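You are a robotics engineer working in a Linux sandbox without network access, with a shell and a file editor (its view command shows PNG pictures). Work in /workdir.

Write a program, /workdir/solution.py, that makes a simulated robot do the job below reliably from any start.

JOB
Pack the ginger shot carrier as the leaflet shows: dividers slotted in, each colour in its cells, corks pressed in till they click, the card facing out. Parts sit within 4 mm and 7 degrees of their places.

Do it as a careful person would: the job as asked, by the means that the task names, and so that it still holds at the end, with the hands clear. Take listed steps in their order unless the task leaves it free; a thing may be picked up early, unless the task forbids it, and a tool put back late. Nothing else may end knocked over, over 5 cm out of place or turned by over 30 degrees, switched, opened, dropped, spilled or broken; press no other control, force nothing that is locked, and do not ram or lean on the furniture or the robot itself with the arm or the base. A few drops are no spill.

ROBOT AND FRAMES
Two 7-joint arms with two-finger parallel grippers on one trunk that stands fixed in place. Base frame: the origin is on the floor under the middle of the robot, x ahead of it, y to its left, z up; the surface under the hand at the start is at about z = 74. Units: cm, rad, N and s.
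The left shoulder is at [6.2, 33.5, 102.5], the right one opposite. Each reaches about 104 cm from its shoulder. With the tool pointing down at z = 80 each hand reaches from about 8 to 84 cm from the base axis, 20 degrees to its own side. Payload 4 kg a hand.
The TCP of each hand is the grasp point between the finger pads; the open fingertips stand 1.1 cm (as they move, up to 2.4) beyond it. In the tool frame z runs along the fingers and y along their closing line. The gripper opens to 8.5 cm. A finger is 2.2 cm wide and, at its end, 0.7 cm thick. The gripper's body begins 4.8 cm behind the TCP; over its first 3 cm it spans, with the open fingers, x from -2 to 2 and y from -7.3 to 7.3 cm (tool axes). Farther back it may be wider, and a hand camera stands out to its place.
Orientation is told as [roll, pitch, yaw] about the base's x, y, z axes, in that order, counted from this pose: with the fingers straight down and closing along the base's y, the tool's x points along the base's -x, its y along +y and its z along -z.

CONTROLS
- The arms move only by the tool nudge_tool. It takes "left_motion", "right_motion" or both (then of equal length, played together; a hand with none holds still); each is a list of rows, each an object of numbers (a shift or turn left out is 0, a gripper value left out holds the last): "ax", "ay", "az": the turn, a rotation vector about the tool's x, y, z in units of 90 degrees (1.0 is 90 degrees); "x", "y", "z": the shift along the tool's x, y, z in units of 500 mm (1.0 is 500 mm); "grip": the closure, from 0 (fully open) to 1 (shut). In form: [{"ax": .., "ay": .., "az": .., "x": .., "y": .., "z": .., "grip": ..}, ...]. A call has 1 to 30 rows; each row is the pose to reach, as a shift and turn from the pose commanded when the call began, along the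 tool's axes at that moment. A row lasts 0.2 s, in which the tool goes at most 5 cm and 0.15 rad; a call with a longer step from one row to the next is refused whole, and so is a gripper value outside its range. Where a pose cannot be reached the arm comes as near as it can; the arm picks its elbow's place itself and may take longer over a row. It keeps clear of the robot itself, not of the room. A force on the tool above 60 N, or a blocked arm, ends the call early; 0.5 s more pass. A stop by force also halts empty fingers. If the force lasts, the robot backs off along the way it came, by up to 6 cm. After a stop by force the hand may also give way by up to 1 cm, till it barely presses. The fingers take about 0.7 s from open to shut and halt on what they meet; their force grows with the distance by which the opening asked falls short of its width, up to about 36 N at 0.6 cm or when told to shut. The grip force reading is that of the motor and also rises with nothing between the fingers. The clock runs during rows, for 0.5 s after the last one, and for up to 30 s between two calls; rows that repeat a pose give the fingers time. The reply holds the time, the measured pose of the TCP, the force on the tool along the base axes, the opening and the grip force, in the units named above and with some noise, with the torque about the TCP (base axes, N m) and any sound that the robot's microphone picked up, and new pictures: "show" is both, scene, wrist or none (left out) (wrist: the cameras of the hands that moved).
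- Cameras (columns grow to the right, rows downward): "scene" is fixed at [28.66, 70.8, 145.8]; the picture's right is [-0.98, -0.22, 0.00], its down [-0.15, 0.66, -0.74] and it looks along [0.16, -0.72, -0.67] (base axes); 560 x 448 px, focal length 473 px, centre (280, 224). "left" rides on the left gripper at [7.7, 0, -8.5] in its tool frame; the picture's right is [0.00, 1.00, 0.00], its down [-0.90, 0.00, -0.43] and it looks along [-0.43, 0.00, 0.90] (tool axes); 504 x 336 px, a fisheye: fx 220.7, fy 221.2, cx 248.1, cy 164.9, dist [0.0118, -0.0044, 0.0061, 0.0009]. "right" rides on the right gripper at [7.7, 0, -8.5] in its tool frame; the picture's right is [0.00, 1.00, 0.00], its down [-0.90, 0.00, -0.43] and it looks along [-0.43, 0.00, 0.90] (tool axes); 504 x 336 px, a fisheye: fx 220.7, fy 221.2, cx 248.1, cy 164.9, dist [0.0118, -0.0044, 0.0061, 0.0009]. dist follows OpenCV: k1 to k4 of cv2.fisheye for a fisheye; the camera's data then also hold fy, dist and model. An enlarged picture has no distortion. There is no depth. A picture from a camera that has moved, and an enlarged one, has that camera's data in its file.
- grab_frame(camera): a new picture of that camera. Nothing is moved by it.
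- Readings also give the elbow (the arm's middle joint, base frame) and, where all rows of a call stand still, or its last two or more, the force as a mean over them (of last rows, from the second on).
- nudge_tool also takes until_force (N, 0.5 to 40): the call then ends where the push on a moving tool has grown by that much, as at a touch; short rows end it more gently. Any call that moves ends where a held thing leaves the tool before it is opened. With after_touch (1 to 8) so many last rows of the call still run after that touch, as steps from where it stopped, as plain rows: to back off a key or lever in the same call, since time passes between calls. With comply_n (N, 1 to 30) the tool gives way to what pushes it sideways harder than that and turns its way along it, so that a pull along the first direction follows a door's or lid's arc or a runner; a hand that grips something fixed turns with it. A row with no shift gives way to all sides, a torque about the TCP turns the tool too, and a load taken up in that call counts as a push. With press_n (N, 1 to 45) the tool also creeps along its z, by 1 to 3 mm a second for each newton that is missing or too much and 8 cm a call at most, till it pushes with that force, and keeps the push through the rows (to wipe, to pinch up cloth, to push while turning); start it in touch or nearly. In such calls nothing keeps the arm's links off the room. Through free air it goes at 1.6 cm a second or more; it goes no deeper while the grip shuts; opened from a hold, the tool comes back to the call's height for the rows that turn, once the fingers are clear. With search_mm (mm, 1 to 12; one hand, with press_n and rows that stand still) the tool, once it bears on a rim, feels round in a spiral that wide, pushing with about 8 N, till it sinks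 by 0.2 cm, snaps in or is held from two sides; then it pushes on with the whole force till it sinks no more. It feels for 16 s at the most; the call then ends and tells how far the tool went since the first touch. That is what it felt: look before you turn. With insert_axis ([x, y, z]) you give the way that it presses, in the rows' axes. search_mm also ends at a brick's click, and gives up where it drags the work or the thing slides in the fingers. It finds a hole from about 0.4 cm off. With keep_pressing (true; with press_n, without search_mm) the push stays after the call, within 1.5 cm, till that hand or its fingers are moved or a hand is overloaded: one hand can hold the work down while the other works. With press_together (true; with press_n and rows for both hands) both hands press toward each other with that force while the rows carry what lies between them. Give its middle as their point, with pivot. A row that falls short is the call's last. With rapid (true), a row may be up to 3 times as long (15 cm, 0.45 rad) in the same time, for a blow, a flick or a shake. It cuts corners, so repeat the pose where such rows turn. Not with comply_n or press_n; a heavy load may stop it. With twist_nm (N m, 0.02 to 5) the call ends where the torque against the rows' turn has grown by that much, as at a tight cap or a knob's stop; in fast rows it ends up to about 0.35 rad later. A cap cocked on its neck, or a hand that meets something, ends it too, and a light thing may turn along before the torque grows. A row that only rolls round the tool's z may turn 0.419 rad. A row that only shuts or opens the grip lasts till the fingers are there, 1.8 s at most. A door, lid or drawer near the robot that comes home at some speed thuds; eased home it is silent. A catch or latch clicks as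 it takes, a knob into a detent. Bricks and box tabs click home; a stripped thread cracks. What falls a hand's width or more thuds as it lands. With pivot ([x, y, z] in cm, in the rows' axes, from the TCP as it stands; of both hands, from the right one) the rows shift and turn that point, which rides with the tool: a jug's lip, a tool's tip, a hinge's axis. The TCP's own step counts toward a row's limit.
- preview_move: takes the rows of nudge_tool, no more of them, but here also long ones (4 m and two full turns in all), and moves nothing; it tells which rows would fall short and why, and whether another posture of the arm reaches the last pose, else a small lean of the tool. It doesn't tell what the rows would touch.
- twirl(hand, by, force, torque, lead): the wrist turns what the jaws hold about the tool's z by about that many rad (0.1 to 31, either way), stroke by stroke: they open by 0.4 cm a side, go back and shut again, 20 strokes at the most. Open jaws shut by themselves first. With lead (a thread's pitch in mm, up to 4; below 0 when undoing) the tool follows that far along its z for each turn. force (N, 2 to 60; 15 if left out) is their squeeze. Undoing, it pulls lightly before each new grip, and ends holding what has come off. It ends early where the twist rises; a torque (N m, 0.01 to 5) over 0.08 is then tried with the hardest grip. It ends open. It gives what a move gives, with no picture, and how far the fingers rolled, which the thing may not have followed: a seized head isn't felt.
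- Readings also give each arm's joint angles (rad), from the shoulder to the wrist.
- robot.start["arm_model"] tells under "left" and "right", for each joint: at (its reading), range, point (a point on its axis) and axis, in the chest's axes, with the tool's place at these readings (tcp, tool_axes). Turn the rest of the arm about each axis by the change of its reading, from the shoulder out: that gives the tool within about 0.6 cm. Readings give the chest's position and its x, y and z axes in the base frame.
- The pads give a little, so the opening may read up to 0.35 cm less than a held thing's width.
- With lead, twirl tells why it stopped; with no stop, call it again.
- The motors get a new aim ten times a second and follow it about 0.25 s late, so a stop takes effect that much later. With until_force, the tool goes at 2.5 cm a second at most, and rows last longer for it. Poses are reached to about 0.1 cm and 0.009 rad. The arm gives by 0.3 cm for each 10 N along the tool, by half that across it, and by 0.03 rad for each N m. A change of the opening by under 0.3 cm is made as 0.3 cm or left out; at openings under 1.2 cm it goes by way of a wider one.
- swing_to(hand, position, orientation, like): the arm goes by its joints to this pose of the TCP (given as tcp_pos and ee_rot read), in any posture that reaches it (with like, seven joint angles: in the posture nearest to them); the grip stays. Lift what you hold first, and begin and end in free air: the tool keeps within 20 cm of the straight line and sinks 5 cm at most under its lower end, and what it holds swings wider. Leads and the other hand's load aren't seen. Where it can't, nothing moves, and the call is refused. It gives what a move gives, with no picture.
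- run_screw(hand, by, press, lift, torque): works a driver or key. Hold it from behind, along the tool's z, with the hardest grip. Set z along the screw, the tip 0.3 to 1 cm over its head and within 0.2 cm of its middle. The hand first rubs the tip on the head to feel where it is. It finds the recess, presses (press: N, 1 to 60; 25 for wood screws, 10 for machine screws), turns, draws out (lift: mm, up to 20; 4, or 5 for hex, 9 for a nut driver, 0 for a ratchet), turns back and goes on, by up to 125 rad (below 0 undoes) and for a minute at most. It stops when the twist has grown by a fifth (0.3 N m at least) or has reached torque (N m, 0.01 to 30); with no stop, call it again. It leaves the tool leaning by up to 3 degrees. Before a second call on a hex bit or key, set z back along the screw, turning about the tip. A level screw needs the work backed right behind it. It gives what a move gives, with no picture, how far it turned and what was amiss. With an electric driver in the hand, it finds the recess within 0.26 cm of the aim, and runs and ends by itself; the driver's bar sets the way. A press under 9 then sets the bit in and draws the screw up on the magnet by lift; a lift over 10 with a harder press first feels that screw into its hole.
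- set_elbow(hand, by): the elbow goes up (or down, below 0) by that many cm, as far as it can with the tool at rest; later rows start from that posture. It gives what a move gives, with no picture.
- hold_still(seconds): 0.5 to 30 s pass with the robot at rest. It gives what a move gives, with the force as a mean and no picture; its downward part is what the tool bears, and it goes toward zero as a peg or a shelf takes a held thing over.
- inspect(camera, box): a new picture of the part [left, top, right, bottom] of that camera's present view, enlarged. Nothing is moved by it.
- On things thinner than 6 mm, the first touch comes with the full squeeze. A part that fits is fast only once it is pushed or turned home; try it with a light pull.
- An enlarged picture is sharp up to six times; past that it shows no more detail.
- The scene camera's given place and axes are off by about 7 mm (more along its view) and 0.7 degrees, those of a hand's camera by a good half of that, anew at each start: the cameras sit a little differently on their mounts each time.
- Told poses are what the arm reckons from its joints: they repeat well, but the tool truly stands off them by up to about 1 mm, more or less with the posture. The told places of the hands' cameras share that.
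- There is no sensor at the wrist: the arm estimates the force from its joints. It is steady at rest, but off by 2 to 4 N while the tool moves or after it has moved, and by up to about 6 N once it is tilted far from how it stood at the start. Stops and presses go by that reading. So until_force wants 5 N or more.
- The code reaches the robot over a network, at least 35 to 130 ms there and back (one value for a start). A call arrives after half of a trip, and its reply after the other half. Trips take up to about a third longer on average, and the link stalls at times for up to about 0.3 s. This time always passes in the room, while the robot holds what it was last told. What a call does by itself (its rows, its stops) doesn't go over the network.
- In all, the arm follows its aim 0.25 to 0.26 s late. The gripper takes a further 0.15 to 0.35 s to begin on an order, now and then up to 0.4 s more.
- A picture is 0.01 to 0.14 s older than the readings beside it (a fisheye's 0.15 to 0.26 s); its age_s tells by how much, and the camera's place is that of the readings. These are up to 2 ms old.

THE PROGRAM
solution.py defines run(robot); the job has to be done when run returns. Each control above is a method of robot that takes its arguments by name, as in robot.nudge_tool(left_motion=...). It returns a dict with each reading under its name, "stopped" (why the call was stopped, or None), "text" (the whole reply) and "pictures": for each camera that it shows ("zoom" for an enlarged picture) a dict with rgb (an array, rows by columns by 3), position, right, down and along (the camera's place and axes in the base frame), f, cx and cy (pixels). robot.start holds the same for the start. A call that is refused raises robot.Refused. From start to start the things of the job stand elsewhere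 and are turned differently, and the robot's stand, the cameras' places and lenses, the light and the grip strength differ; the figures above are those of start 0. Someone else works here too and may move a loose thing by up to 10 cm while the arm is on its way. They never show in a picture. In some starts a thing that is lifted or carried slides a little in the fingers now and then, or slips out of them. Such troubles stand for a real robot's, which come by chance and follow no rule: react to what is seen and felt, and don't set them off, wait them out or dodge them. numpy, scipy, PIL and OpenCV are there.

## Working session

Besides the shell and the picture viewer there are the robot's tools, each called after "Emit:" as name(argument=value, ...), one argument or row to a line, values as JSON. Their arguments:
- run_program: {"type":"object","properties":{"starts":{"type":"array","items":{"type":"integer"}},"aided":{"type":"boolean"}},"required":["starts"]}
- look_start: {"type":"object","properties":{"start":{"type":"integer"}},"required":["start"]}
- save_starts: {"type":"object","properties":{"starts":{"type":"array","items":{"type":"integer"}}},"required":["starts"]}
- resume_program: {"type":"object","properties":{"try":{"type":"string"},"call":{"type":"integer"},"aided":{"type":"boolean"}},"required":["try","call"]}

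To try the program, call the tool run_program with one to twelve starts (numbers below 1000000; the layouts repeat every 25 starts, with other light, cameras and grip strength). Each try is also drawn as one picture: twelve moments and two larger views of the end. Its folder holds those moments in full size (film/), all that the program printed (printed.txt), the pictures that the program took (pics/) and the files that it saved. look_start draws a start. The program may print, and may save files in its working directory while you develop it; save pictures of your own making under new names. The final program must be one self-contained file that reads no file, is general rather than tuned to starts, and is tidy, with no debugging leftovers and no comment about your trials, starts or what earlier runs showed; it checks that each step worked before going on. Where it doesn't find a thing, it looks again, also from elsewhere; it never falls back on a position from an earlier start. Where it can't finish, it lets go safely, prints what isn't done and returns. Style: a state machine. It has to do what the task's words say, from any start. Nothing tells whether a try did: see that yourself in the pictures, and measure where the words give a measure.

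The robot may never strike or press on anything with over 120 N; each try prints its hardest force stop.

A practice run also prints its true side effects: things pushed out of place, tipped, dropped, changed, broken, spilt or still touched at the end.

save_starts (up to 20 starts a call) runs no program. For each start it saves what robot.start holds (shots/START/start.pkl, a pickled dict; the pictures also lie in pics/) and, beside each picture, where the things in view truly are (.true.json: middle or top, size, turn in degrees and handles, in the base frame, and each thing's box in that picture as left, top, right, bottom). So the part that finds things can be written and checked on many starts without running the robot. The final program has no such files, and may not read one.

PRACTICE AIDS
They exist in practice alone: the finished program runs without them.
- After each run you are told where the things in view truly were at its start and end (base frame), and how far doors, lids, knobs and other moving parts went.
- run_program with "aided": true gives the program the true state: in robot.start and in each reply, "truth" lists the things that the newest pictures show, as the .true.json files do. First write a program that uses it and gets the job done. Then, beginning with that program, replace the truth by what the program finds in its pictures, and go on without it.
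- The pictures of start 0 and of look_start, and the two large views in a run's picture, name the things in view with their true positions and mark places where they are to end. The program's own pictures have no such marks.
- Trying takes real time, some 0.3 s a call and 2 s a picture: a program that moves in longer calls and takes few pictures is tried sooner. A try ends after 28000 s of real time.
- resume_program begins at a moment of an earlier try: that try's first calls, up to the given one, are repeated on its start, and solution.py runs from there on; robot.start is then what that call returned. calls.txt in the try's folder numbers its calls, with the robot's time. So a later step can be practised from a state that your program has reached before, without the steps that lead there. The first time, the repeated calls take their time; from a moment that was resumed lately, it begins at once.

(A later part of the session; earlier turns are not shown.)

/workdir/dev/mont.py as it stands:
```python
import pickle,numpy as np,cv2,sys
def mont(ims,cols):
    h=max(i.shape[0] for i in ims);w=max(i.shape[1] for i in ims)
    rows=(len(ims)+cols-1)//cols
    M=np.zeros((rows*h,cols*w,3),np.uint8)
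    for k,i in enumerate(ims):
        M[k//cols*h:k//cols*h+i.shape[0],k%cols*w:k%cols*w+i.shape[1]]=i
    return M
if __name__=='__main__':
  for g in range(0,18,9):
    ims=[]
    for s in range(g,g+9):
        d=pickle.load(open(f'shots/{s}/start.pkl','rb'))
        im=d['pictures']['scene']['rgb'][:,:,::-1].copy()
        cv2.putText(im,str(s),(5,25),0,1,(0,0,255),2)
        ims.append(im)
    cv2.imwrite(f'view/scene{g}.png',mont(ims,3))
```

View /workdir/view/scene0.png

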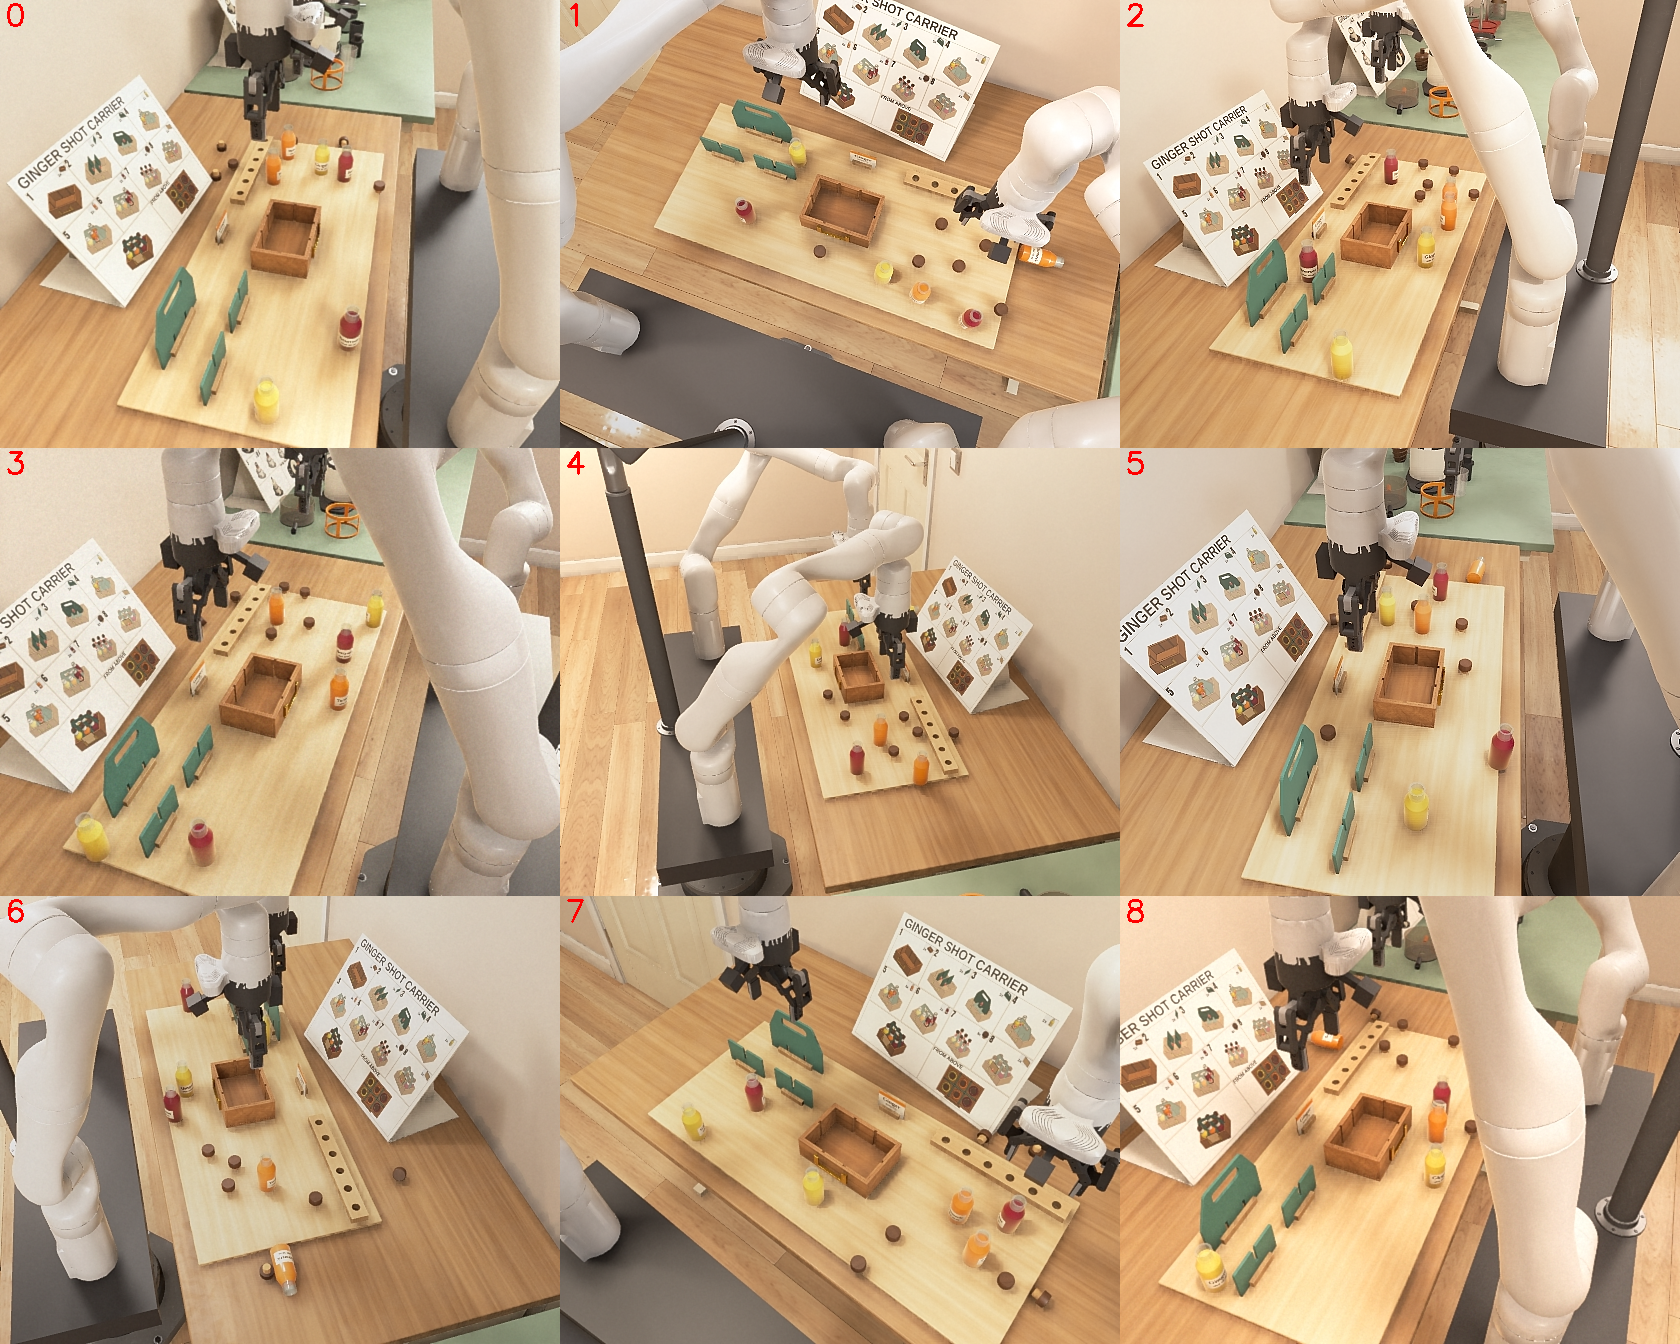

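View /workdir/view/scene9.png

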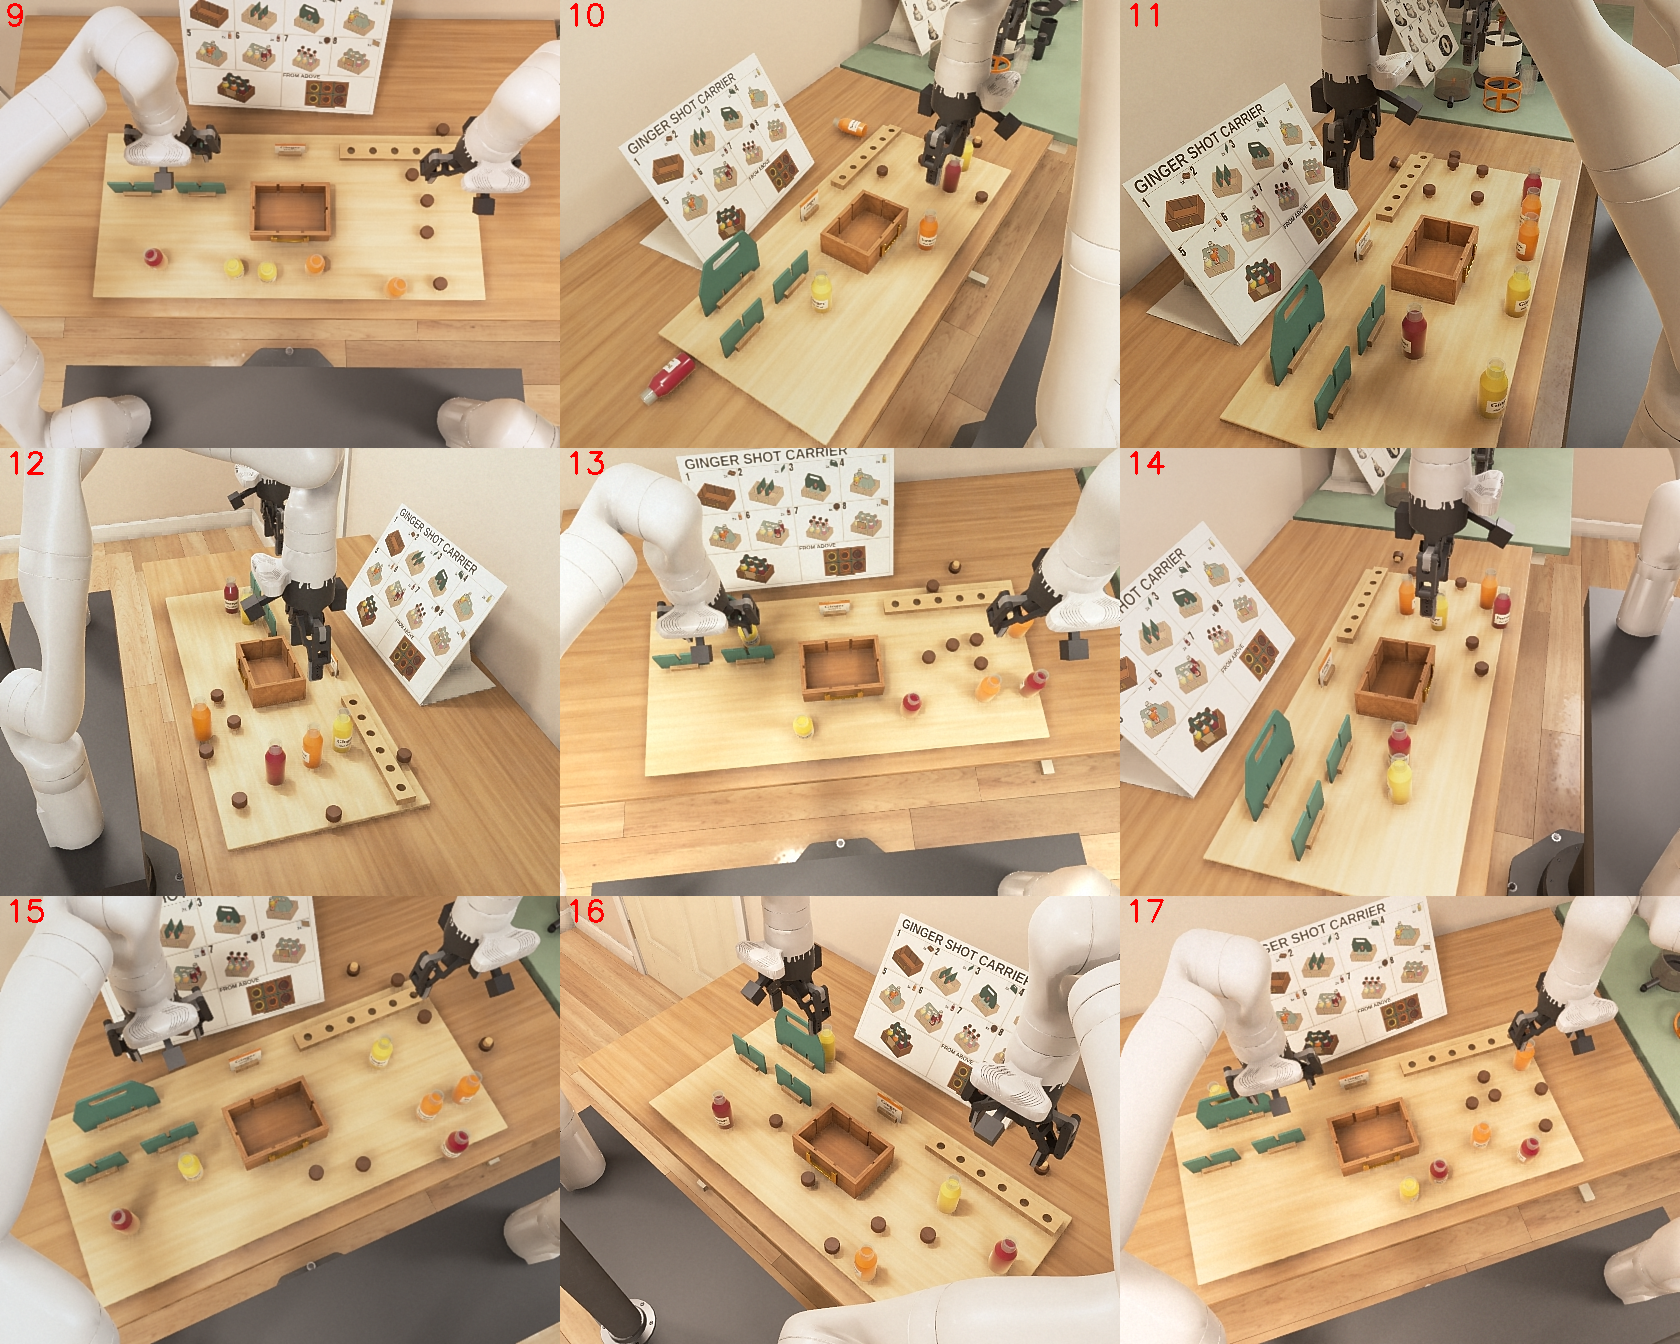

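```bash
cd /workdir; cat > dev/tab.py <<'E'
import json,pickle,numpy as np
def truth(s):
    T={}
    for c in ('scene','left','right'):
        for t in json.load(open(f'shots/{s}/pics/000_{c}.true.json'))['things']:
            T[(t['name'],tuple(t['centre']))]=t
    return list(T.values())
if __name__=='__main__':
  for s in range(27):
    d=pickle.load(open(f'shots/{s}/start.pkl','rb'))
    T=truth(s)
    print('==',s,len(T),'L',d['left_tcp_pos'],'R',d['right_tcp_pos'],'cam',d['pictures']['scene']['position'],'chest',d['chest position'][2])
    def f(t): return f"{t['name'][:4]}({t['centre'][0]},{t['centre'][1]},{t['centre'][2]}|{t['yaw']:.0f}"+(f" T{t['tilt']}" if t['tilt'] else '')+')'
    print('  ',' '.join(f(t) for t in T if 'cork' not in t['name'] and 'bottle' not in t['name']))
    print('  ',' '.join(f(t) for t in T if 'bottle' in t['name']))
    print('  ',' '.join(f(t)[4:] for t in T if 'cork' in t['name']))
E
python3 dev/tab.py
```

```text
== 0 16 L [45.04, 9.39, 110.15] R [46.51, -28.16, 103.25] cam [ 28.66  70.8  145.8 ] chest 102.46
   shor(48.0,34.0,78.1|-90) shor(48.0,20.0,78.1|-90) hand(57.0,27.0,81.2|-90) labe(57.5,1.0,77.6|-90)
   ging(40.4,-27.6,79.6|-174) ging(38.2,38.0,79.6|78) turm(50.1,-32.3,79.6|-113) turm(51.3,-20.8,79.6|-69) beet(27.5,22.3,79.6|-174) beet(34.3,-26.0,79.6|-96)
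   (49.9,-37.6,76.3|-4) (63.1,-24.8,75.3|133) (69.0,-33.0,75.3|80 T180) (25.4,-22.6,76.3|11) (36.4,-42.1,75.4|-170 T90) (66.2,-19.8,75.3|-43 T180)
== 1 16 L [53.96, 6.22, 110.52] R [43.7, -32.28, 104.57] cam [  8.83 -17.48 179.85] chest 102.48
   shor(53.0,29.0,78.1|-90) shor(53.0,15.0,78.1|-90) hand(62.0,22.0,81.2|-90) labe(62.5,-4.0,77.6|-90)
   ging(37.1,-17.5,79.6|45) ging(57.9,11.1,79.6|112) turm(53.6,-50.1,75.9|-176 T90) turm(35.5,-26.3,79.6|-109) beet(39.9,16.8,79.6|-143) beet(33.7,-37.9,79.6|-164)
   (37.3,-2.4,76.3|157) (53.2,-26.5,76.3|5) (42.8,-24.1,76.3|127) (38.5,-44.0,76.3|134) (44.8,-32.9,76.3|-141) (51.6,-37.4,76.3|73)
== 2 16 L [49.79, 21.84, 101.6] R [49.98, -21.29, 105.68] cam [  4.64 116.02 158.19] chest 102.47
   shor(48.0,39.0,78.1|-90) shor(48.0,25.0,78.1|-90) hand(57.0,32.0,81.2|-90) labe(57.5,6.0,77.6|-90)
   ging(30.6,9.9,79.6|-121) ging(36.2,44.9,79.6|39) turm(29.3,-5.8,79.6|96) turm(30.8,-13.0,79.6|-176) beet(52.6,22.3,79.6|-165) beet(49.0,-22.4,79.6|-79)
   (38.9,-15.1,76.3|-20) (26.0,-20.1,76.3|88) (33.7,-30.7,76.3|52) (38.5,-21.2,76.3|-105) (42.7,-32.0,76.3|-11) (63.5,-30.1,75.2|73 T61)
== 3 16 L [50.81, 19.33, 105.36] R [48.26, -25.04, 105.6] cam [ 18.57  76.1  151.89] chest 102.48
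   shor(53.0,39.0,78.1|-90) shor(53.0,25.0,78.1|-90) hand(62.0,32.0,81.2|-90) labe(62.5,6.0,77.6|-90)
   ging(32.2,-28.2,79.6|87) ging(60.9,45.6,79.6|49) turm(54.8,-21.5,79.6|-18) turm(33.3,1.5,79.6|-119) beet(44.6,40.8,79.6|17) beet(35.8,-13.1,79.6|-166)
   (72.6,-14.8,75.2|-73 T61) (53.6,-14.4,76.3|-58) (51.4,-33.7,76.3|-9) (57.3,-34.3,76.3|-151) (46.5,-21.4,76.3|7) (68.4,-27.4,75.3|-8)
== 4 16 L [51.18, 18.26, 100.6] R [47.09, -27.07, 107.21] cam [  14.97 -132.45  188.67] chest 102.5
   shor(53.0,39.0,78.1|-90) shor(53.0,25.0,78.1|-90) hand(62.0,32.0,81.2|-90) labe(62.5,6.0,77.6|-90)
   ging(37.5,17.7,79.6|53) ging(72.8,40.3,75.9|-88 T90) turm(48.1,-19.3,79.6|133) turm(54.3,-34.3,79.6|-166) beet(48.5,26.9,79.6|115) beet(39.9,-27.8,79.6|178)
   (38.0,0.9,76.3|-168) (58.3,-19.4,76.3|175) (50.2,-24.9,76.3|6) (56.5,-12.7,76.3|-55) (40.9,-9.0,76.3|138) (68.0,-20.7,75.3|87)
== 5 16 L [53.69, 8.49, 101.75] R [44.57, -31.11, 107.47] cam [ 38.6   64.77 147.96] chest 102.47
   shor(53.0,29.0,78.1|-90) shor(53.0,15.0,78.1|-90) hand(62.0,22.0,81.2|-90) labe(62.5,-4.0,77.6|-90)
   ging(56.8,-25.6,79.6|45) ging(42.9,23.6,79.6|-33) turm(37.5,-50.1,75.9|-8 T90) turm(48.4,-24.1,79.6|14) beet(30.2,9.9,79.6|7) beet(45.9,-37.3,79.6|91)
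   (61.0,10.0,76.3|14) (50.6,-30.5,76.3|-59) (37.8,-12.0,76.3|-64) (61.6,-50.1,75.3|-3 T180) (39.6,-25.5,76.3|72) (68.8,-23.9,75.4|-69 T90)
== 6 16 L [53.06, 11.76, 102.35] R [40.49, -21.83, 110.26] cam [  23.74 -100.75  176.69] chest 102.48
   shor(48.0,34.0,78.1|-90) shor(48.0,20.0,78.1|-90) hand(57.0,27.0,81.2|-90) labe(57.5,1.0,77.6|-90)
   ging(30.4,6.6,79.6|15) ging(52.9,20.3,79.6|-166) turm(42.0,-25.4,79.6|59) turm(40.2,-45.8,75.9|177 T90) beet(36.8,39.4,79.6|103) beet(26.6,-0.8,79.6|-81)
   (50.3,-32.5,76.3|-1) (37.0,-44.7,75.3|-49 T180) (31.9,-14.3,76.3|-22) (36.7,-18.9,76.3|-176) (34.1,-24.6,76.3|-108) (69.9,-29.8,75.3|51 T60)
== 7 16 L [49.09, 23.32, 105.08] R [47.2, -26.96, 104.21] cam [ 5.0000e-02 -2.8570e+01  1.6473e+02] chest 102.5
   shor(53.0,39.0,78.1|-90) shor(53.0,25.0,78.1|-90) hand(62.0,32.0,81.2|-90) labe(62.5,6.0,77.6|-90)
   ging(36.5,5.7,79.6|170) ging(32.9,34.3,79.6|51) turm(44.5,-24.2,79.6|21) turm(50.0,-17.9,79.6|-101) beet(46.1,29.8,79.6|72) beet(54.0,-25.9,79.6|-165)
   (30.5,-9.3,76.3|-22) (68.7,-13.0,75.4|-91 T90) (38.9,-10.8,76.3|72) (72.7,-22.9,75.3|120 T180) (43.6,-30.8,76.3|-44) (45.4,-36.7,75.4|172 T90)
== 8 16 L [42.9, 16.59, 109.57] R [49.1, -23.37, 104.32] cam [  8.27  70.   152.69] chest 102.48
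   shor(48.0,34.0,78.1|-90) shor(48.0,20.0,78.1|-90) hand(57.0,27.0,81.2|-90) labe(57.5,1.0,77.6|-90)
   ging(27.9,5.4,79.6|-120) ging(53.0,38.5,79.6|-106) turm(68.4,-27.3,75.9|-89 T90) turm(31.3,-5.8,79.6|-43) beet(33.1,-13.6,79.6|162) beet(25.8,-23.6,79.6|114)
   (46.7,-25.5,76.3|59) (52.2,-39.5,76.3|154) (25.3,-9.9,76.3|25) (52.8,-29.3,76.3|-32) (38.0,-37.5,76.3|54) (61.5,-43.0,75.2|-151 T61)
== 9 16 L [50.5, 20.23, 103.43] R [47.33, -26.7, 102.31] cam [ 15.83   3.41 188.5 ] chest 102.48
   shor(53.0,34.0,78.1|-90) shor(53.0,20.0,78.1|-90) hand(62.0,27.0,81.2|-90) labe(62.5,1.0,77.6|-90)
   ging(35.6,12.4,79.6|-20) ging(34.9,5.6,79.6|-97) turm(36.4,-4.1,79.6|125) turm(31.9,-20.4,79.6|49) beet(37.4,28.5,79.6|-157) beet(66.2,-46.4,75.9|-179 T90)
   (51.0,-28.5,76.3|-135) (33.1,-30.1,76.3|-74) (68.0,-33.3,75.3|-49) (54.9,-39.8,76.3|-77) (44.0,-28.0,76.3|100) (56.9,-25.6,76.3|135)
== 10 16 L [37.43, 3.53, 103.35] R [43.95, -40.14, 105.51] cam [ 15.4   69.32 154.28] chest 102.48
   shor(58.0,34.0,78.1|-90) shor(58.0,20.0,78.1|-90) hand(67.0,27.0,81.2|-90) labe(67.5,1.0,77.6|-90)
   ging(45.9,-33.9,79.6|132) ging(50.5,20.6,79.6|-178) turm(41.4,-4.8,79.6|-138) turm(78.5,-32.8,75.9|-86 T90) beet(62.9,47.9,75.9|-4 T90) beet(45.0,-24.8,79.6|-10)
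   (54.4,-29.4,76.3|-67) (36.9,-24.0,76.3|177) (52.0,-37.4,76.3|166) (46.9,-46.3,75.3|2 T180) (60.7,-19.7,76.3|-179) (57.4,-38.6,76.3|140)
== 11 16 L [52.52, 13.89, 101.47] R [45.71, -29.44, 105.62] cam [ 23.13  77.58 140.43] chest 102.47
   shor(48.0,34.0,78.1|-90) shor(48.0,20.0,78.1|-90) hand(57.0,27.0,81.2|-90) labe(57.5,1.0,77.6|-90)
   ging(27.3,7.0,79.6|-109) ging(27.1,27.8,79.6|-119) turm(28.2,-8.6,79.6|111) turm(29.1,-17.7,79.6|118) beet(40.5,21.4,79.6|115) beet(30.2,-26.1,79.6|55)
   (50.9,-41.4,75.3|20) (41.0,-23.1,76.3|-107) (42.6,-34.9,76.3|43) (49.9,-35.9,76.3|-98) (63.5,-33.6,75.2|-79 T61) (51.6,-22.3,76.3|74)
== 12 16 L [53.19, 10.92, 100.99] R [45.71, -35.23, 105.03] cam [  20.74 -107.44  161.82] chest 102.47
   shor(53.0,29.0,78.1|-90) shor(53.0,15.0,78.1|-90) hand(62.0,22.0,81.2|-90) labe(62.5,-4.0,77.6|-90)
   ging(56.2,-27.6,79.6|6) ging(48.9,20.0,79.6|-156) turm(49.5,-29.9,79.6|-105) turm(30.8,-17.2,79.6|128) beet(46.0,26.2,79.6|-15) beet(41.7,-32.1,79.6|171)
   (35.5,-8.1,76.3|-60) (37.2,-17.0,76.3|-157) (30.4,-23.6,76.3|0) (33.9,-36.8,76.3|117) (66.2,-34.6,76.3|128) (48.8,-44.0,76.3|-114)
== 13 16 L [51.92, 16.08, 102.09] R [44.62, -31.01, 109.81] cam [ 14.26  -0.55 177.54] chest 102.48
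   shor(58.0,29.0,78.1|-90) shor(58.0,15.0,78.1|-90) hand(67.0,22.0,81.2|-90) labe(67.5,-4.0,77.6|-90)
   ging(41.0,4.6,79.6|-86) ging(62.5,14.7,79.6|-56) turm(59.0,-43.1,79.6|80) turm(45.3,-33.2,79.6|12) beet(43.4,-17.2,79.6|96) beet(45.4,-42.5,79.6|117)
   (51.6,-33.5,76.3|-18) (56.4,-28.3,76.3|13) (76.5,-32.7,75.3|117 T180) (54.1,-22.8,76.3|9) (57.1,-33.6,76.3|88) (71.0,-26.4,76.3|-61)
== 14 16 L [44.76, 10.55, 105.17] R [43.77, -32.25, 106.84] cam [ 34.05  72.85 147.21] chest 102.49
   shor(58.0,34.0,78.1|-90) shor(58.0,20.0,78.1|-90) hand(67.0,27.0,81.2|-90) labe(67.5,1.0,77.6|-90)
   ging(49.1,-20.5,79.6|142) ging(46.5,24.6,79.6|89) turm(57.3,-24.5,79.6|-58) turm(39.7,-31.1,79.6|4) beet(48.1,18.4,79.6|179) beet(36.1,-24.4,79.6|-144)
   (50.8,-28.7,76.3|-79) (37.8,-6.9,76.3|147) (40.8,-14.5,76.3|142) (65.2,-46.7,75.3|24 T60) (59.0,-38.6,76.3|-153) (46.8,-36.4,76.3|-161)
== 15 16 L [52.48, 14.04, 103.14] R [45.46, -29.79, 102.39] cam [  9.61  14.99 177.82] chest 102.48
   shor(48.0,34.0,78.1|-90) shor(48.0,20.0,78.1|-90) hand(57.0,27.0,81.2|-90) labe(57.5,1.0,77.6|-90)
   ging(47.6,-23.4,79.6|-136) ging(41.1,18.5,79.6|-100) turm(34.3,-34.7,79.6|-71) turm(33.9,-26.6,79.6|-145) beet(36.6,32.5,79.6|147) beet(25.6,-27.3,79.6|-153)
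   (29.4,-10.7,76.3|67) (52.0,-36.0,76.3|-136) (31.4,-2.1,76.3|-35) (69.0,-28.6,75.3|-170 T180) (42.2,-45.3,75.3|164 T180) (61.9,-35.1,76.3|63)
== 16 16 L [45.08, 9.14, 103.17] R [43.22, -33.02, 108.32] cam [ -3.48 -45.24 167.67] chest 102.48
   shor(48.0,29.0,78.1|-90) shor(48.0,15.0,78.1|-90) hand(57.0,22.0,81.2|-90) labe(57.5,-4.0,77.6|-90)
   ging(48.0,-25.9,79.6|132) ging(61.3,17.5,79.6|-155) turm(34.2,-42.8,79.6|12) turm(27.7,-23.1,79.6|-141) beet(32.7,20.1,79.6|-73) beet(44.6,-39.6,79.6|143)
   (39.4,11.5,76.3|40) (33.8,-3.3,76.3|12) (26.8,-16.1,76.3|-57) (35.5,-19.5,76.3|110) (39.9,-27.4,76.3|-106) (67.9,-35.0,75.3|68 T180)
== 17 16 L [50.68, 19.55, 103.0] R [47.32, -26.73, 101.2] cam [  6.86  12.55 181.68] chest 102.49
   shor(53.0,39.0,78.1|-90) shor(53.0,25.0,78.1|-90) hand(62.0,32.0,81.2|-90) labe(62.5,6.0,77.6|-90)
   ging(34.4,2.5,79.6|-33) ging(66.3,34.5,79.6|-174) turm(55.6,-31.3,79.6|68) turm(40.9,-15.3,79.6|-87) beet(36.1,-4.3,79.6|-67) beet(34.8,-23.4,79.6|162)
   (49.2,-16.8,76.3|-107) (54.4,-21.6,76.3|-38) (64.2,-36.3,75.3|48) (47.7,-32.5,76.3|5) (39.4,-29.8,76.3|-146) (49.4,-22.2,76.3|104)
== 18 16 L [51.3, 17.96, 101.33] R [45.05, -30.38, 108.26] cam [ 20.46 -85.19 194.9 ] chest 102.48
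   shor(58.0,34.0,78.1|-90) shor(58.0,20.0,78.1|-90) hand(67.0,27.0,81.2|-90) labe(67.5,1.0,77.6|-90)
   ging(42.1,-9.0,79.6|75) ging(46.2,29.5,79.6|-70) turm(56.7,-39.0,79.6|162) turm(61.9,-30.8,79.6|-172) beet(62.9,40.5,79.6|134) beet(65.0,-46.3,75.9|0 T90)
   (42.1,-33.0,76.3|128) (67.5,-17.3,76.7|90) (71.7,-17.6,76.3|90) (50.1,-29.3,76.3|176) (48.6,-21.6,76.3|-68) (60.5,-22.9,76.3|62)
== 19 16 L [54.34, 2.09, 109.94] R [54.29, -45.66, 101.35] cam [ -5.78 -84.87 142.68] chest 102.48
   shor(48.0,24.0,78.1|-90) shor(48.0,10.0,78.1|-90) hand(57.0,17.0,81.2|-90) labe(57.5,-9.0,77.6|-90)
   ging(26.6,-5.1,79.6|146) ging(28.4,26.3,79.6|-62) turm(51.1,-55.6,75.9|-1 T90) turm(41.2,-33.0,79.6|112) beet(43.7,26.7,79.6|-176) beet(32.9,-23.9,79.6|20)
   (50.5,-33.0,76.3|14) (28.6,-29.9,76.3|125) (61.1,-48.9,76.3|-91) (34.1,-40.6,76.3|-65) (40.5,-41.0,76.3|118) (45.7,-49.2,76.3|119)
== 20 16 L [45.32, 7.85, 106.69] R [45.27, -30.23, 108.03] cam [ -1.36 -46.32 165.72] chest 102.48
   shor(48.0,34.0,78.1|-90) shor(48.0,20.0,78.1|-90) hand(57.0,27.0,81.2|-90) labe(57.5,1.0,77.6|-90)
   ging(31.5,4.4,79.6|24) ging(29.0,22.1,79.6|124) turm(38.0,-24.4,79.6|-97) turm(25.9,-24.6,79.6|105) beet(52.1,40.0,79.6|111) beet(68.4,-32.6,75.9|92 T90)
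   (51.8,-22.3,76.3|-103) (46.2,-19.3,76.3|175) (33.3,-13.5,76.3|-4) (44.9,-33.2,76.3|13) (35.2,-31.4,76.3|64) (54.1,-41.3,75.3|7)
== 21 16 L [53.99, 5.91, 107.49] R [50.96, -40.88, 101.5] cam [ 32.33  86.23 179.81] chest 102.48
   shor(58.0,29.0,78.1|-90) shor(58.0,15.0,78.1|-90) hand(67.0,22.0,81.2|-90) labe(67.5,-4.0,77.6|-90)
   ging(36.8,-24.7,79.6|61) ging(35.5,28.1,79.6|-151) turm(37.9,-12.1,79.6|-177) turm(36.5,-1.2,79.6|-83) beet(50.5,21.6,79.6|17) beet(58.2,-31.6,79.6|92)
   (42.9,-29.7,76.3|156) (73.4,-37.2,75.2|151 T62) (59.6,-39.5,76.3|-55) (50.5,-33.9,76.3|-177) (57.2,-24.9,76.3|-106) (42.6,-43.9,76.3|-137)
== 22 16 L [45.35, 7.43, 105.96] R [48.11, -25.33, 105.37] cam [ 32.71 -78.46 144.75] chest 102.48
   shor(58.0,34.0,78.1|-90) shor(58.0,20.0,78.1|-90) hand(67.0,27.0,81.2|-90) labe(67.5,1.0,77.6|-90)
   ging(62.0,-18.1,79.6|104) ging(49.0,21.4,79.6|-56) turm(38.4,-25.0,79.6|-129) turm(52.0,-25.1,79.6|-5) beet(35.2,12.3,79.6|-33) beet(45.6,-39.8,79.6|-157)
   (46.4,-26.4,76.3|176) (73.5,-22.2,75.2|75 T61) (38.9,-13.8,76.3|-29) (61.4,-28.6,76.3|-50) (62.0,-39.4,76.3|82) (71.1,-37.8,76.3|-29)
== 23 16 L [42.38, 17.87, 111.08] R [42.18, -18.41, 106.69] cam [  7.21  81.7  144.99] chest 102.48
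   shor(53.0,39.0,78.1|-90) shor(53.0,25.0,78.1|-90) hand(62.0,32.0,81.2|-90) labe(62.5,6.0,77.6|-90)
   ging(31.4,-30.8,79.6|162) ging(37.2,29.5,79.6|21) turm(38.1,-33.7,79.6|-18) turm(30.2,11.9,79.6|88) beet(36.6,3.3,79.6|6) beet(51.1,-33.2,79.6|-42)
   (37.9,-8.4,76.3|-161) (65.6,-26.7,76.4|134 T13) (47.6,-15.4,76.3|-123) (34.1,-23.6,76.3|99) (54.3,-22.2,76.3|109) (73.0,-34.0,75.3|-91 T60)
== 24 16 L [37.61, -0.68, 103.56] R [41.97, -46.58, 109.27] cam [ 23.79  62.11 153.63] chest 102.48
   shor(48.0,24.0,78.1|-90) shor(48.0,10.0,78.1|-90) hand(57.0,17.0,81.2|-90) labe(57.5,-9.0,77.6|-90)
   ging(32.1,-10.2,79.6|-159) ging(26.7,15.1,79.6|-46) turm(26.8,-39.5,79.6|123) turm(35.1,-38.9,79.6|-82) beet(30.2,1.9,79.6|46) beet(34.1,-21.3,79.6|-83)
   (47.6,-33.6,76.3|166) (33.2,-47.7,76.3|-109) (62.8,-51.3,75.3|-53) (63.1,-37.8,75.3|114) (28.8,-24.8,76.3|16) (45.3,-47.9,76.3|100)
== 25 16 L [44.16, 12.95, 105.17] R [47.89, -25.74, 108.24] cam [ 20.25  68.12 146.48] chest 102.48
   shor(48.0,34.0,78.1|-90) shor(48.0,20.0,78.1|-90) hand(57.0,27.0,81.2|-90) labe(57.5,1.0,77.6|-90)
   ging(40.4,-27.6,79.6|-174) ging(38.2,38.0,79.6|78) turm(50.1,-32.3,79.6|-113) turm(51.3,-20.8,79.6|-69) beet(27.5,22.3,79.6|-174) beet(34.3,-26.0,79.6|-96)
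   (49.9,-37.6,76.3|-4) (63.1,-24.8,75.3|133) (69.0,-33.0,75.3|80 T180) (25.4,-22.6,76.3|11) (36.4,-42.1,75.4|-170 T90) (66.2,-19.8,75.3|-43 T180)
== 26 16 L [53.88, 7.2, 108.72] R [44.09, -31.8, 111.2] cam [ 38.2   51.05 163.71] chest 102.48
   shor(53.0,29.0,78.1|-90) shor(53.0,15.0,78.1|-90) hand(62.0,22.0,81.2|-90) labe(62.5,-4.0,77.6|-90)
   ging(37.1,-17.5,79.6|45) ging(57.9,11.1,79.6|112) turm(53.6,-50.1,75.9|-176 T90) turm(35.5,-26.3,79.6|-109) beet(39.9,16.8,79.6|-143) beet(33.7,-37.9,79.6|-164)
   (37.3,-2.4,76.3|157) (53.2,-26.5,76.3|5) (42.8,-24.1,76.3|127) (38.5,-44.0,76.3|134) (44.8,-32.9,76.3|-141) (51.6,-37.4,76.3|73)
```

```bash
cd /workdir; cat > solution.py <<'E'
import numpy as np, cv2
def run(robot):
    print(robot.start['text'])
    for b in ([290,20,400,110],[380,50,490,140],[270,80,380,170],[370,110,490,210],[320,150,420,230],[230,200,350,300],[130,100,280,220],[300,180,360,230],[360,220,520,330]):
        r=robot.inspect(camera='scene',box=b)
        p=r['pictures']['zoom']
        print({k:(v if k!='rgb' else v.shape) for k,v in p.items()})
    print(r.keys()); print(r['text'])
E
```

```text
(no output)
```

Emit:
run_program(
  starts=[7],
  aided=true,
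)

```text
start 7: the program ran to its end; ended at 1 s after 9 calls; force stops 0; side effects: none; picture: runs/004_start7/film.png
truly, at the start (base frame, cm): short divider middle [53.0, 39.0, 78.1], turned -90.0 degrees; short divider middle [53.0, 25.0, 78.1], turned -90.0 degrees; handle divider middle [62.0, 32.0, 81.2], turned -90.0 degrees; ginger shot bottle middle [36.5, 5.7, 79.6], turned 170.0 degrees; ginger shot bottle middle [32.9, 34.3, 79.6], turned 51.0 degrees; turmeric shot bottle middle [44.5, -24.2, 79.6], turned 21.0 degrees; turmeric shot bottle middle [50.0, -17.9, 79.6], turned -101.0 degrees; beetroot shot bottle middle [46.1, 29.8, 79.6], turned 72.0 degrees; beetroot shot bottle middle [54.0, -25.9, 79.6], turned -165.0 degrees; label card middle [62.5, 6.0, 77.6], turned -90.0 degrees; cork stopper middle [30.5, -9.3, 76.3], turned -22.0 degrees; cork stopper middle [68.7, -13.0, 75.4], turned -91.0 degrees; cork stopper middle [38.9, -10.8, 76.3], turned 72.0 degrees; cork stopper middle [72.7, -22.9, 75.3], turned 120.0 degrees; cork stopper middle [43.6, -30.8, 76.3], turned -44.0 degrees; cork stopper middle [45.4, -36.7, 75.4], turned 172.0 degrees
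truly, at the end (base frame, cm): short divider middle [53.0, 39.0, 78.1], turned -90.0 degrees; short divider middle [53.0, 25.0, 78.1], turned -90.0 degrees; handle divider middle [62.0, 32.0, 81.2], turned -90.0 degrees; ginger shot bottle middle [36.5, 5.7, 79.6], turned 170.0 degrees; ginger shot bottle middle [32.9, 34.3, 79.6], turned 51.0 degrees; turmeric shot bottle middle [44.5, -24.2, 79.6], turned 21.0 degrees; turmeric shot bottle middle [50.0, -17.9, 79.6], turned -101.0 degrees; beetroot shot bottle middle [46.1, 29.8, 79.6], turned 72.0 degrees; beetroot shot bottle middle [54.0, -25.9, 79.6], turned -165.0 degrees; label card middle [62.5, 6.0, 77.6], turned -90.0 degrees; cork stopper middle [30.5, -9.3, 76.3], turned -22.0 degrees; cork stopper middle [68.7, -13.0, 75.4], turned -91.0 degrees; cork stopper middle [38.9, -10.8, 76.3], turned 72.0 degrees; cork stopper middle [72.7, -22.9, 75.3], turned 120.0 degrees; cork stopper middle [43.6, -30.8, 76.3], turned -44.0 degrees; cork stopper middle [45.4, -36.7, 75.4], turned 172.0 degrees
    ]), 'down': array([-0.6277, -0.5049, -0.5925]), 'along': array([ 0.4617,  0.3714, -0.8056]), 'f': 2659.0, 'cx': -43.6, 'cy': 1015.5, 'age_s': 0.049, 'rgb': (448, 560, 3)}
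{'position': array([ 5.0000e-02, -2.8570e+01,  1.6473e+02]), 'right': array([ 0.6268, -0.7792,  0.    ]), 'down': array([-0.6277, -0.5049, -0.5925]), 'along': array([ 0.4617,  0.3714, -0.8056]), 'f': 2659.0, 'cx': -491.6, 'cy': 866.1, 'age_s': 0.029, 'rgb': (448, 560, 3)}
{'position': array([ 5.0000e-02, -2.8570e+01,  1.6473e+02]), 'right': array([ 0.6268, -0.7792,  0.    ]), 'down': array([-0.6277, -0.5049, -0.5925]), 'along': array([ 0.4617,  0.3714, -0.8056]), 'f': 2659.0, 'cx': 56.0, 'cy': 716.8, 'age_s': 0.052, 'rgb': (448, 560, 3)}
{'position': array([ 5.0000e-02, -2.8570e+01,  1.6473e+02]), 'right': array([ 0.6268, -0.7792,  0.    ]), 'down': array([-0.6277, -0.5049, -0.5925]), 'along': array([ 0.4617,  0.3714, -0.8056]), 'f': 2393.1, 'cx': -392.0, 'cy': 510.7, 'age_s': 0.022, 'rgb': (448, 560, 3)}
{'position': array([ 5.0000e-02, -2.8570e+01,  1.6473e+02]), 'right': array([ 0.6268, -0.7792,  0.    ]), 'down': array([-0.6277, -0.5049, -0.5925]), 'along': array([ 0.4617,  0.3714, -0.8056]), 'f': 2991.4, 'cx': -224.0, 'cy': 414.4, 'age_s': 0.036, 'rgb': (448, 560, 3)}
{'position': array([ 5.0000e-02, -2.8570e+01,  1.6473e+02]), 'right': array([ 0.6268, -0.7792,  0.    ]), 'down': array([-0.6277, -0.5049, -0.5925]), 'along': array([ 0.4617,  0.3714, -0.8056]), 'f': 2393.1, 'cx': 235.2, 'cy': 107.5, 'age_s': 0.049, 'rgb': (448, 560, 3)}
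{'position': array([ 5.0000e-02, -2.8570e+01,  1.6473e+02]), 'right': array([ 0.6268, -0.7792,  0.    ]), 'down': array([-0.6277, -0.5049, -0.5925]), 'along': array([ 0.4617,  0.3714, -0.8056]), 'f': 1994.3, 'cx': 560.0, 'cy': 462.9, 'age_s': 0.04, 'rgb': (448, 560, 3)}
{'position': array([ 5.0000e-02, -2.8570e+01,  1.6473e+02]), 'right': array([ 0.6268, -0.7792,  0.    ]), 'down': array([-0.6277, -0.5049, -0.5925]), 'along': array([ 0.4617,  0.3714, -0.8056]), 'f': 4786.3, 'cx': -168.0, 'cy': 394.2, 'age_s': 0.053, 'rgb': (448, 560, 3)}
{'position': array([ 5.0000e-02, -2.8570e+01,  1.6473e+02]), 'right': array([ 0.6268, -0.7792,  0.    ]), 'down': array([-0.6277, -0.5049, -0.5925]), 'along': array([ 0.4617,  0.3714, -0.8056]), 'f': 1869.6, 'cx': -280.0, 'cy': 45.5, 'age_s': 0.033, 'rgb': (448, 560, 3)}
dict_keys(['stopped', 'text', '3.50 times; it has an f, cx and cy of its own', 'truth', 'pictures'])
3.50 times; it has an f, cx and cy of its own
```

```bash
cd /workdir; ls -R runs/004_start7 | head -50; cat > dev/mm.py <<'E'
import sys,cv2
sys.path.insert(0,'dev')
from mont import mont
out,cols,sc=sys.argv[1],int(sys.argv[2]),float(sys.argv[3])
ims=[]
for f in sys.argv[4:]:
    im=cv2.imread(f)
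    if sc!=1: im=cv2.resize(im,None,fx=sc,fy=sc,interpolation=cv2.INTER_AREA if sc<1 else cv2.INTER_CUBIC)
    cv2.putText(im,f.split('/')[-1][:-4],(3,14),0,0.45,(255,0,0),1)
    ims.append(im)
cv2.imwrite('view/'+out+'.png',mont(ims,cols))
E
python3 dev/mm.py a 3 1 runs/004_start7/pics/*zoom*.png
```

```text
runs/004_start7:
calls.txt
film
film.png
pics
printed.txt
solution.py

runs/004_start7/film:
00_0s.png
01_0s.png
02_0s.png
03_0s.png
04_0s.png
05_0s.png
06_1s.png
07_1s.png
08_1s.png
09_1s.png
10_1s.png
11_1s.png

runs/004_start7/pics:
000_left.json
000_left.png
000_right.json
000_right.png
000_scene.json
000_scene.png
001_zoom.json
001_zoom.png
002_zoom.json
002_zoom.png
003_zoom.json
003_zoom.png
004_zoom.json
004_zoom.png
005_zoom.json
005_zoom.png
006_zoom.json
006_zoom.png
007_zoom.json
007_zoom.png
008_zoom.json
008_zoom.png
009_zoom.json
009_zoom.png
```

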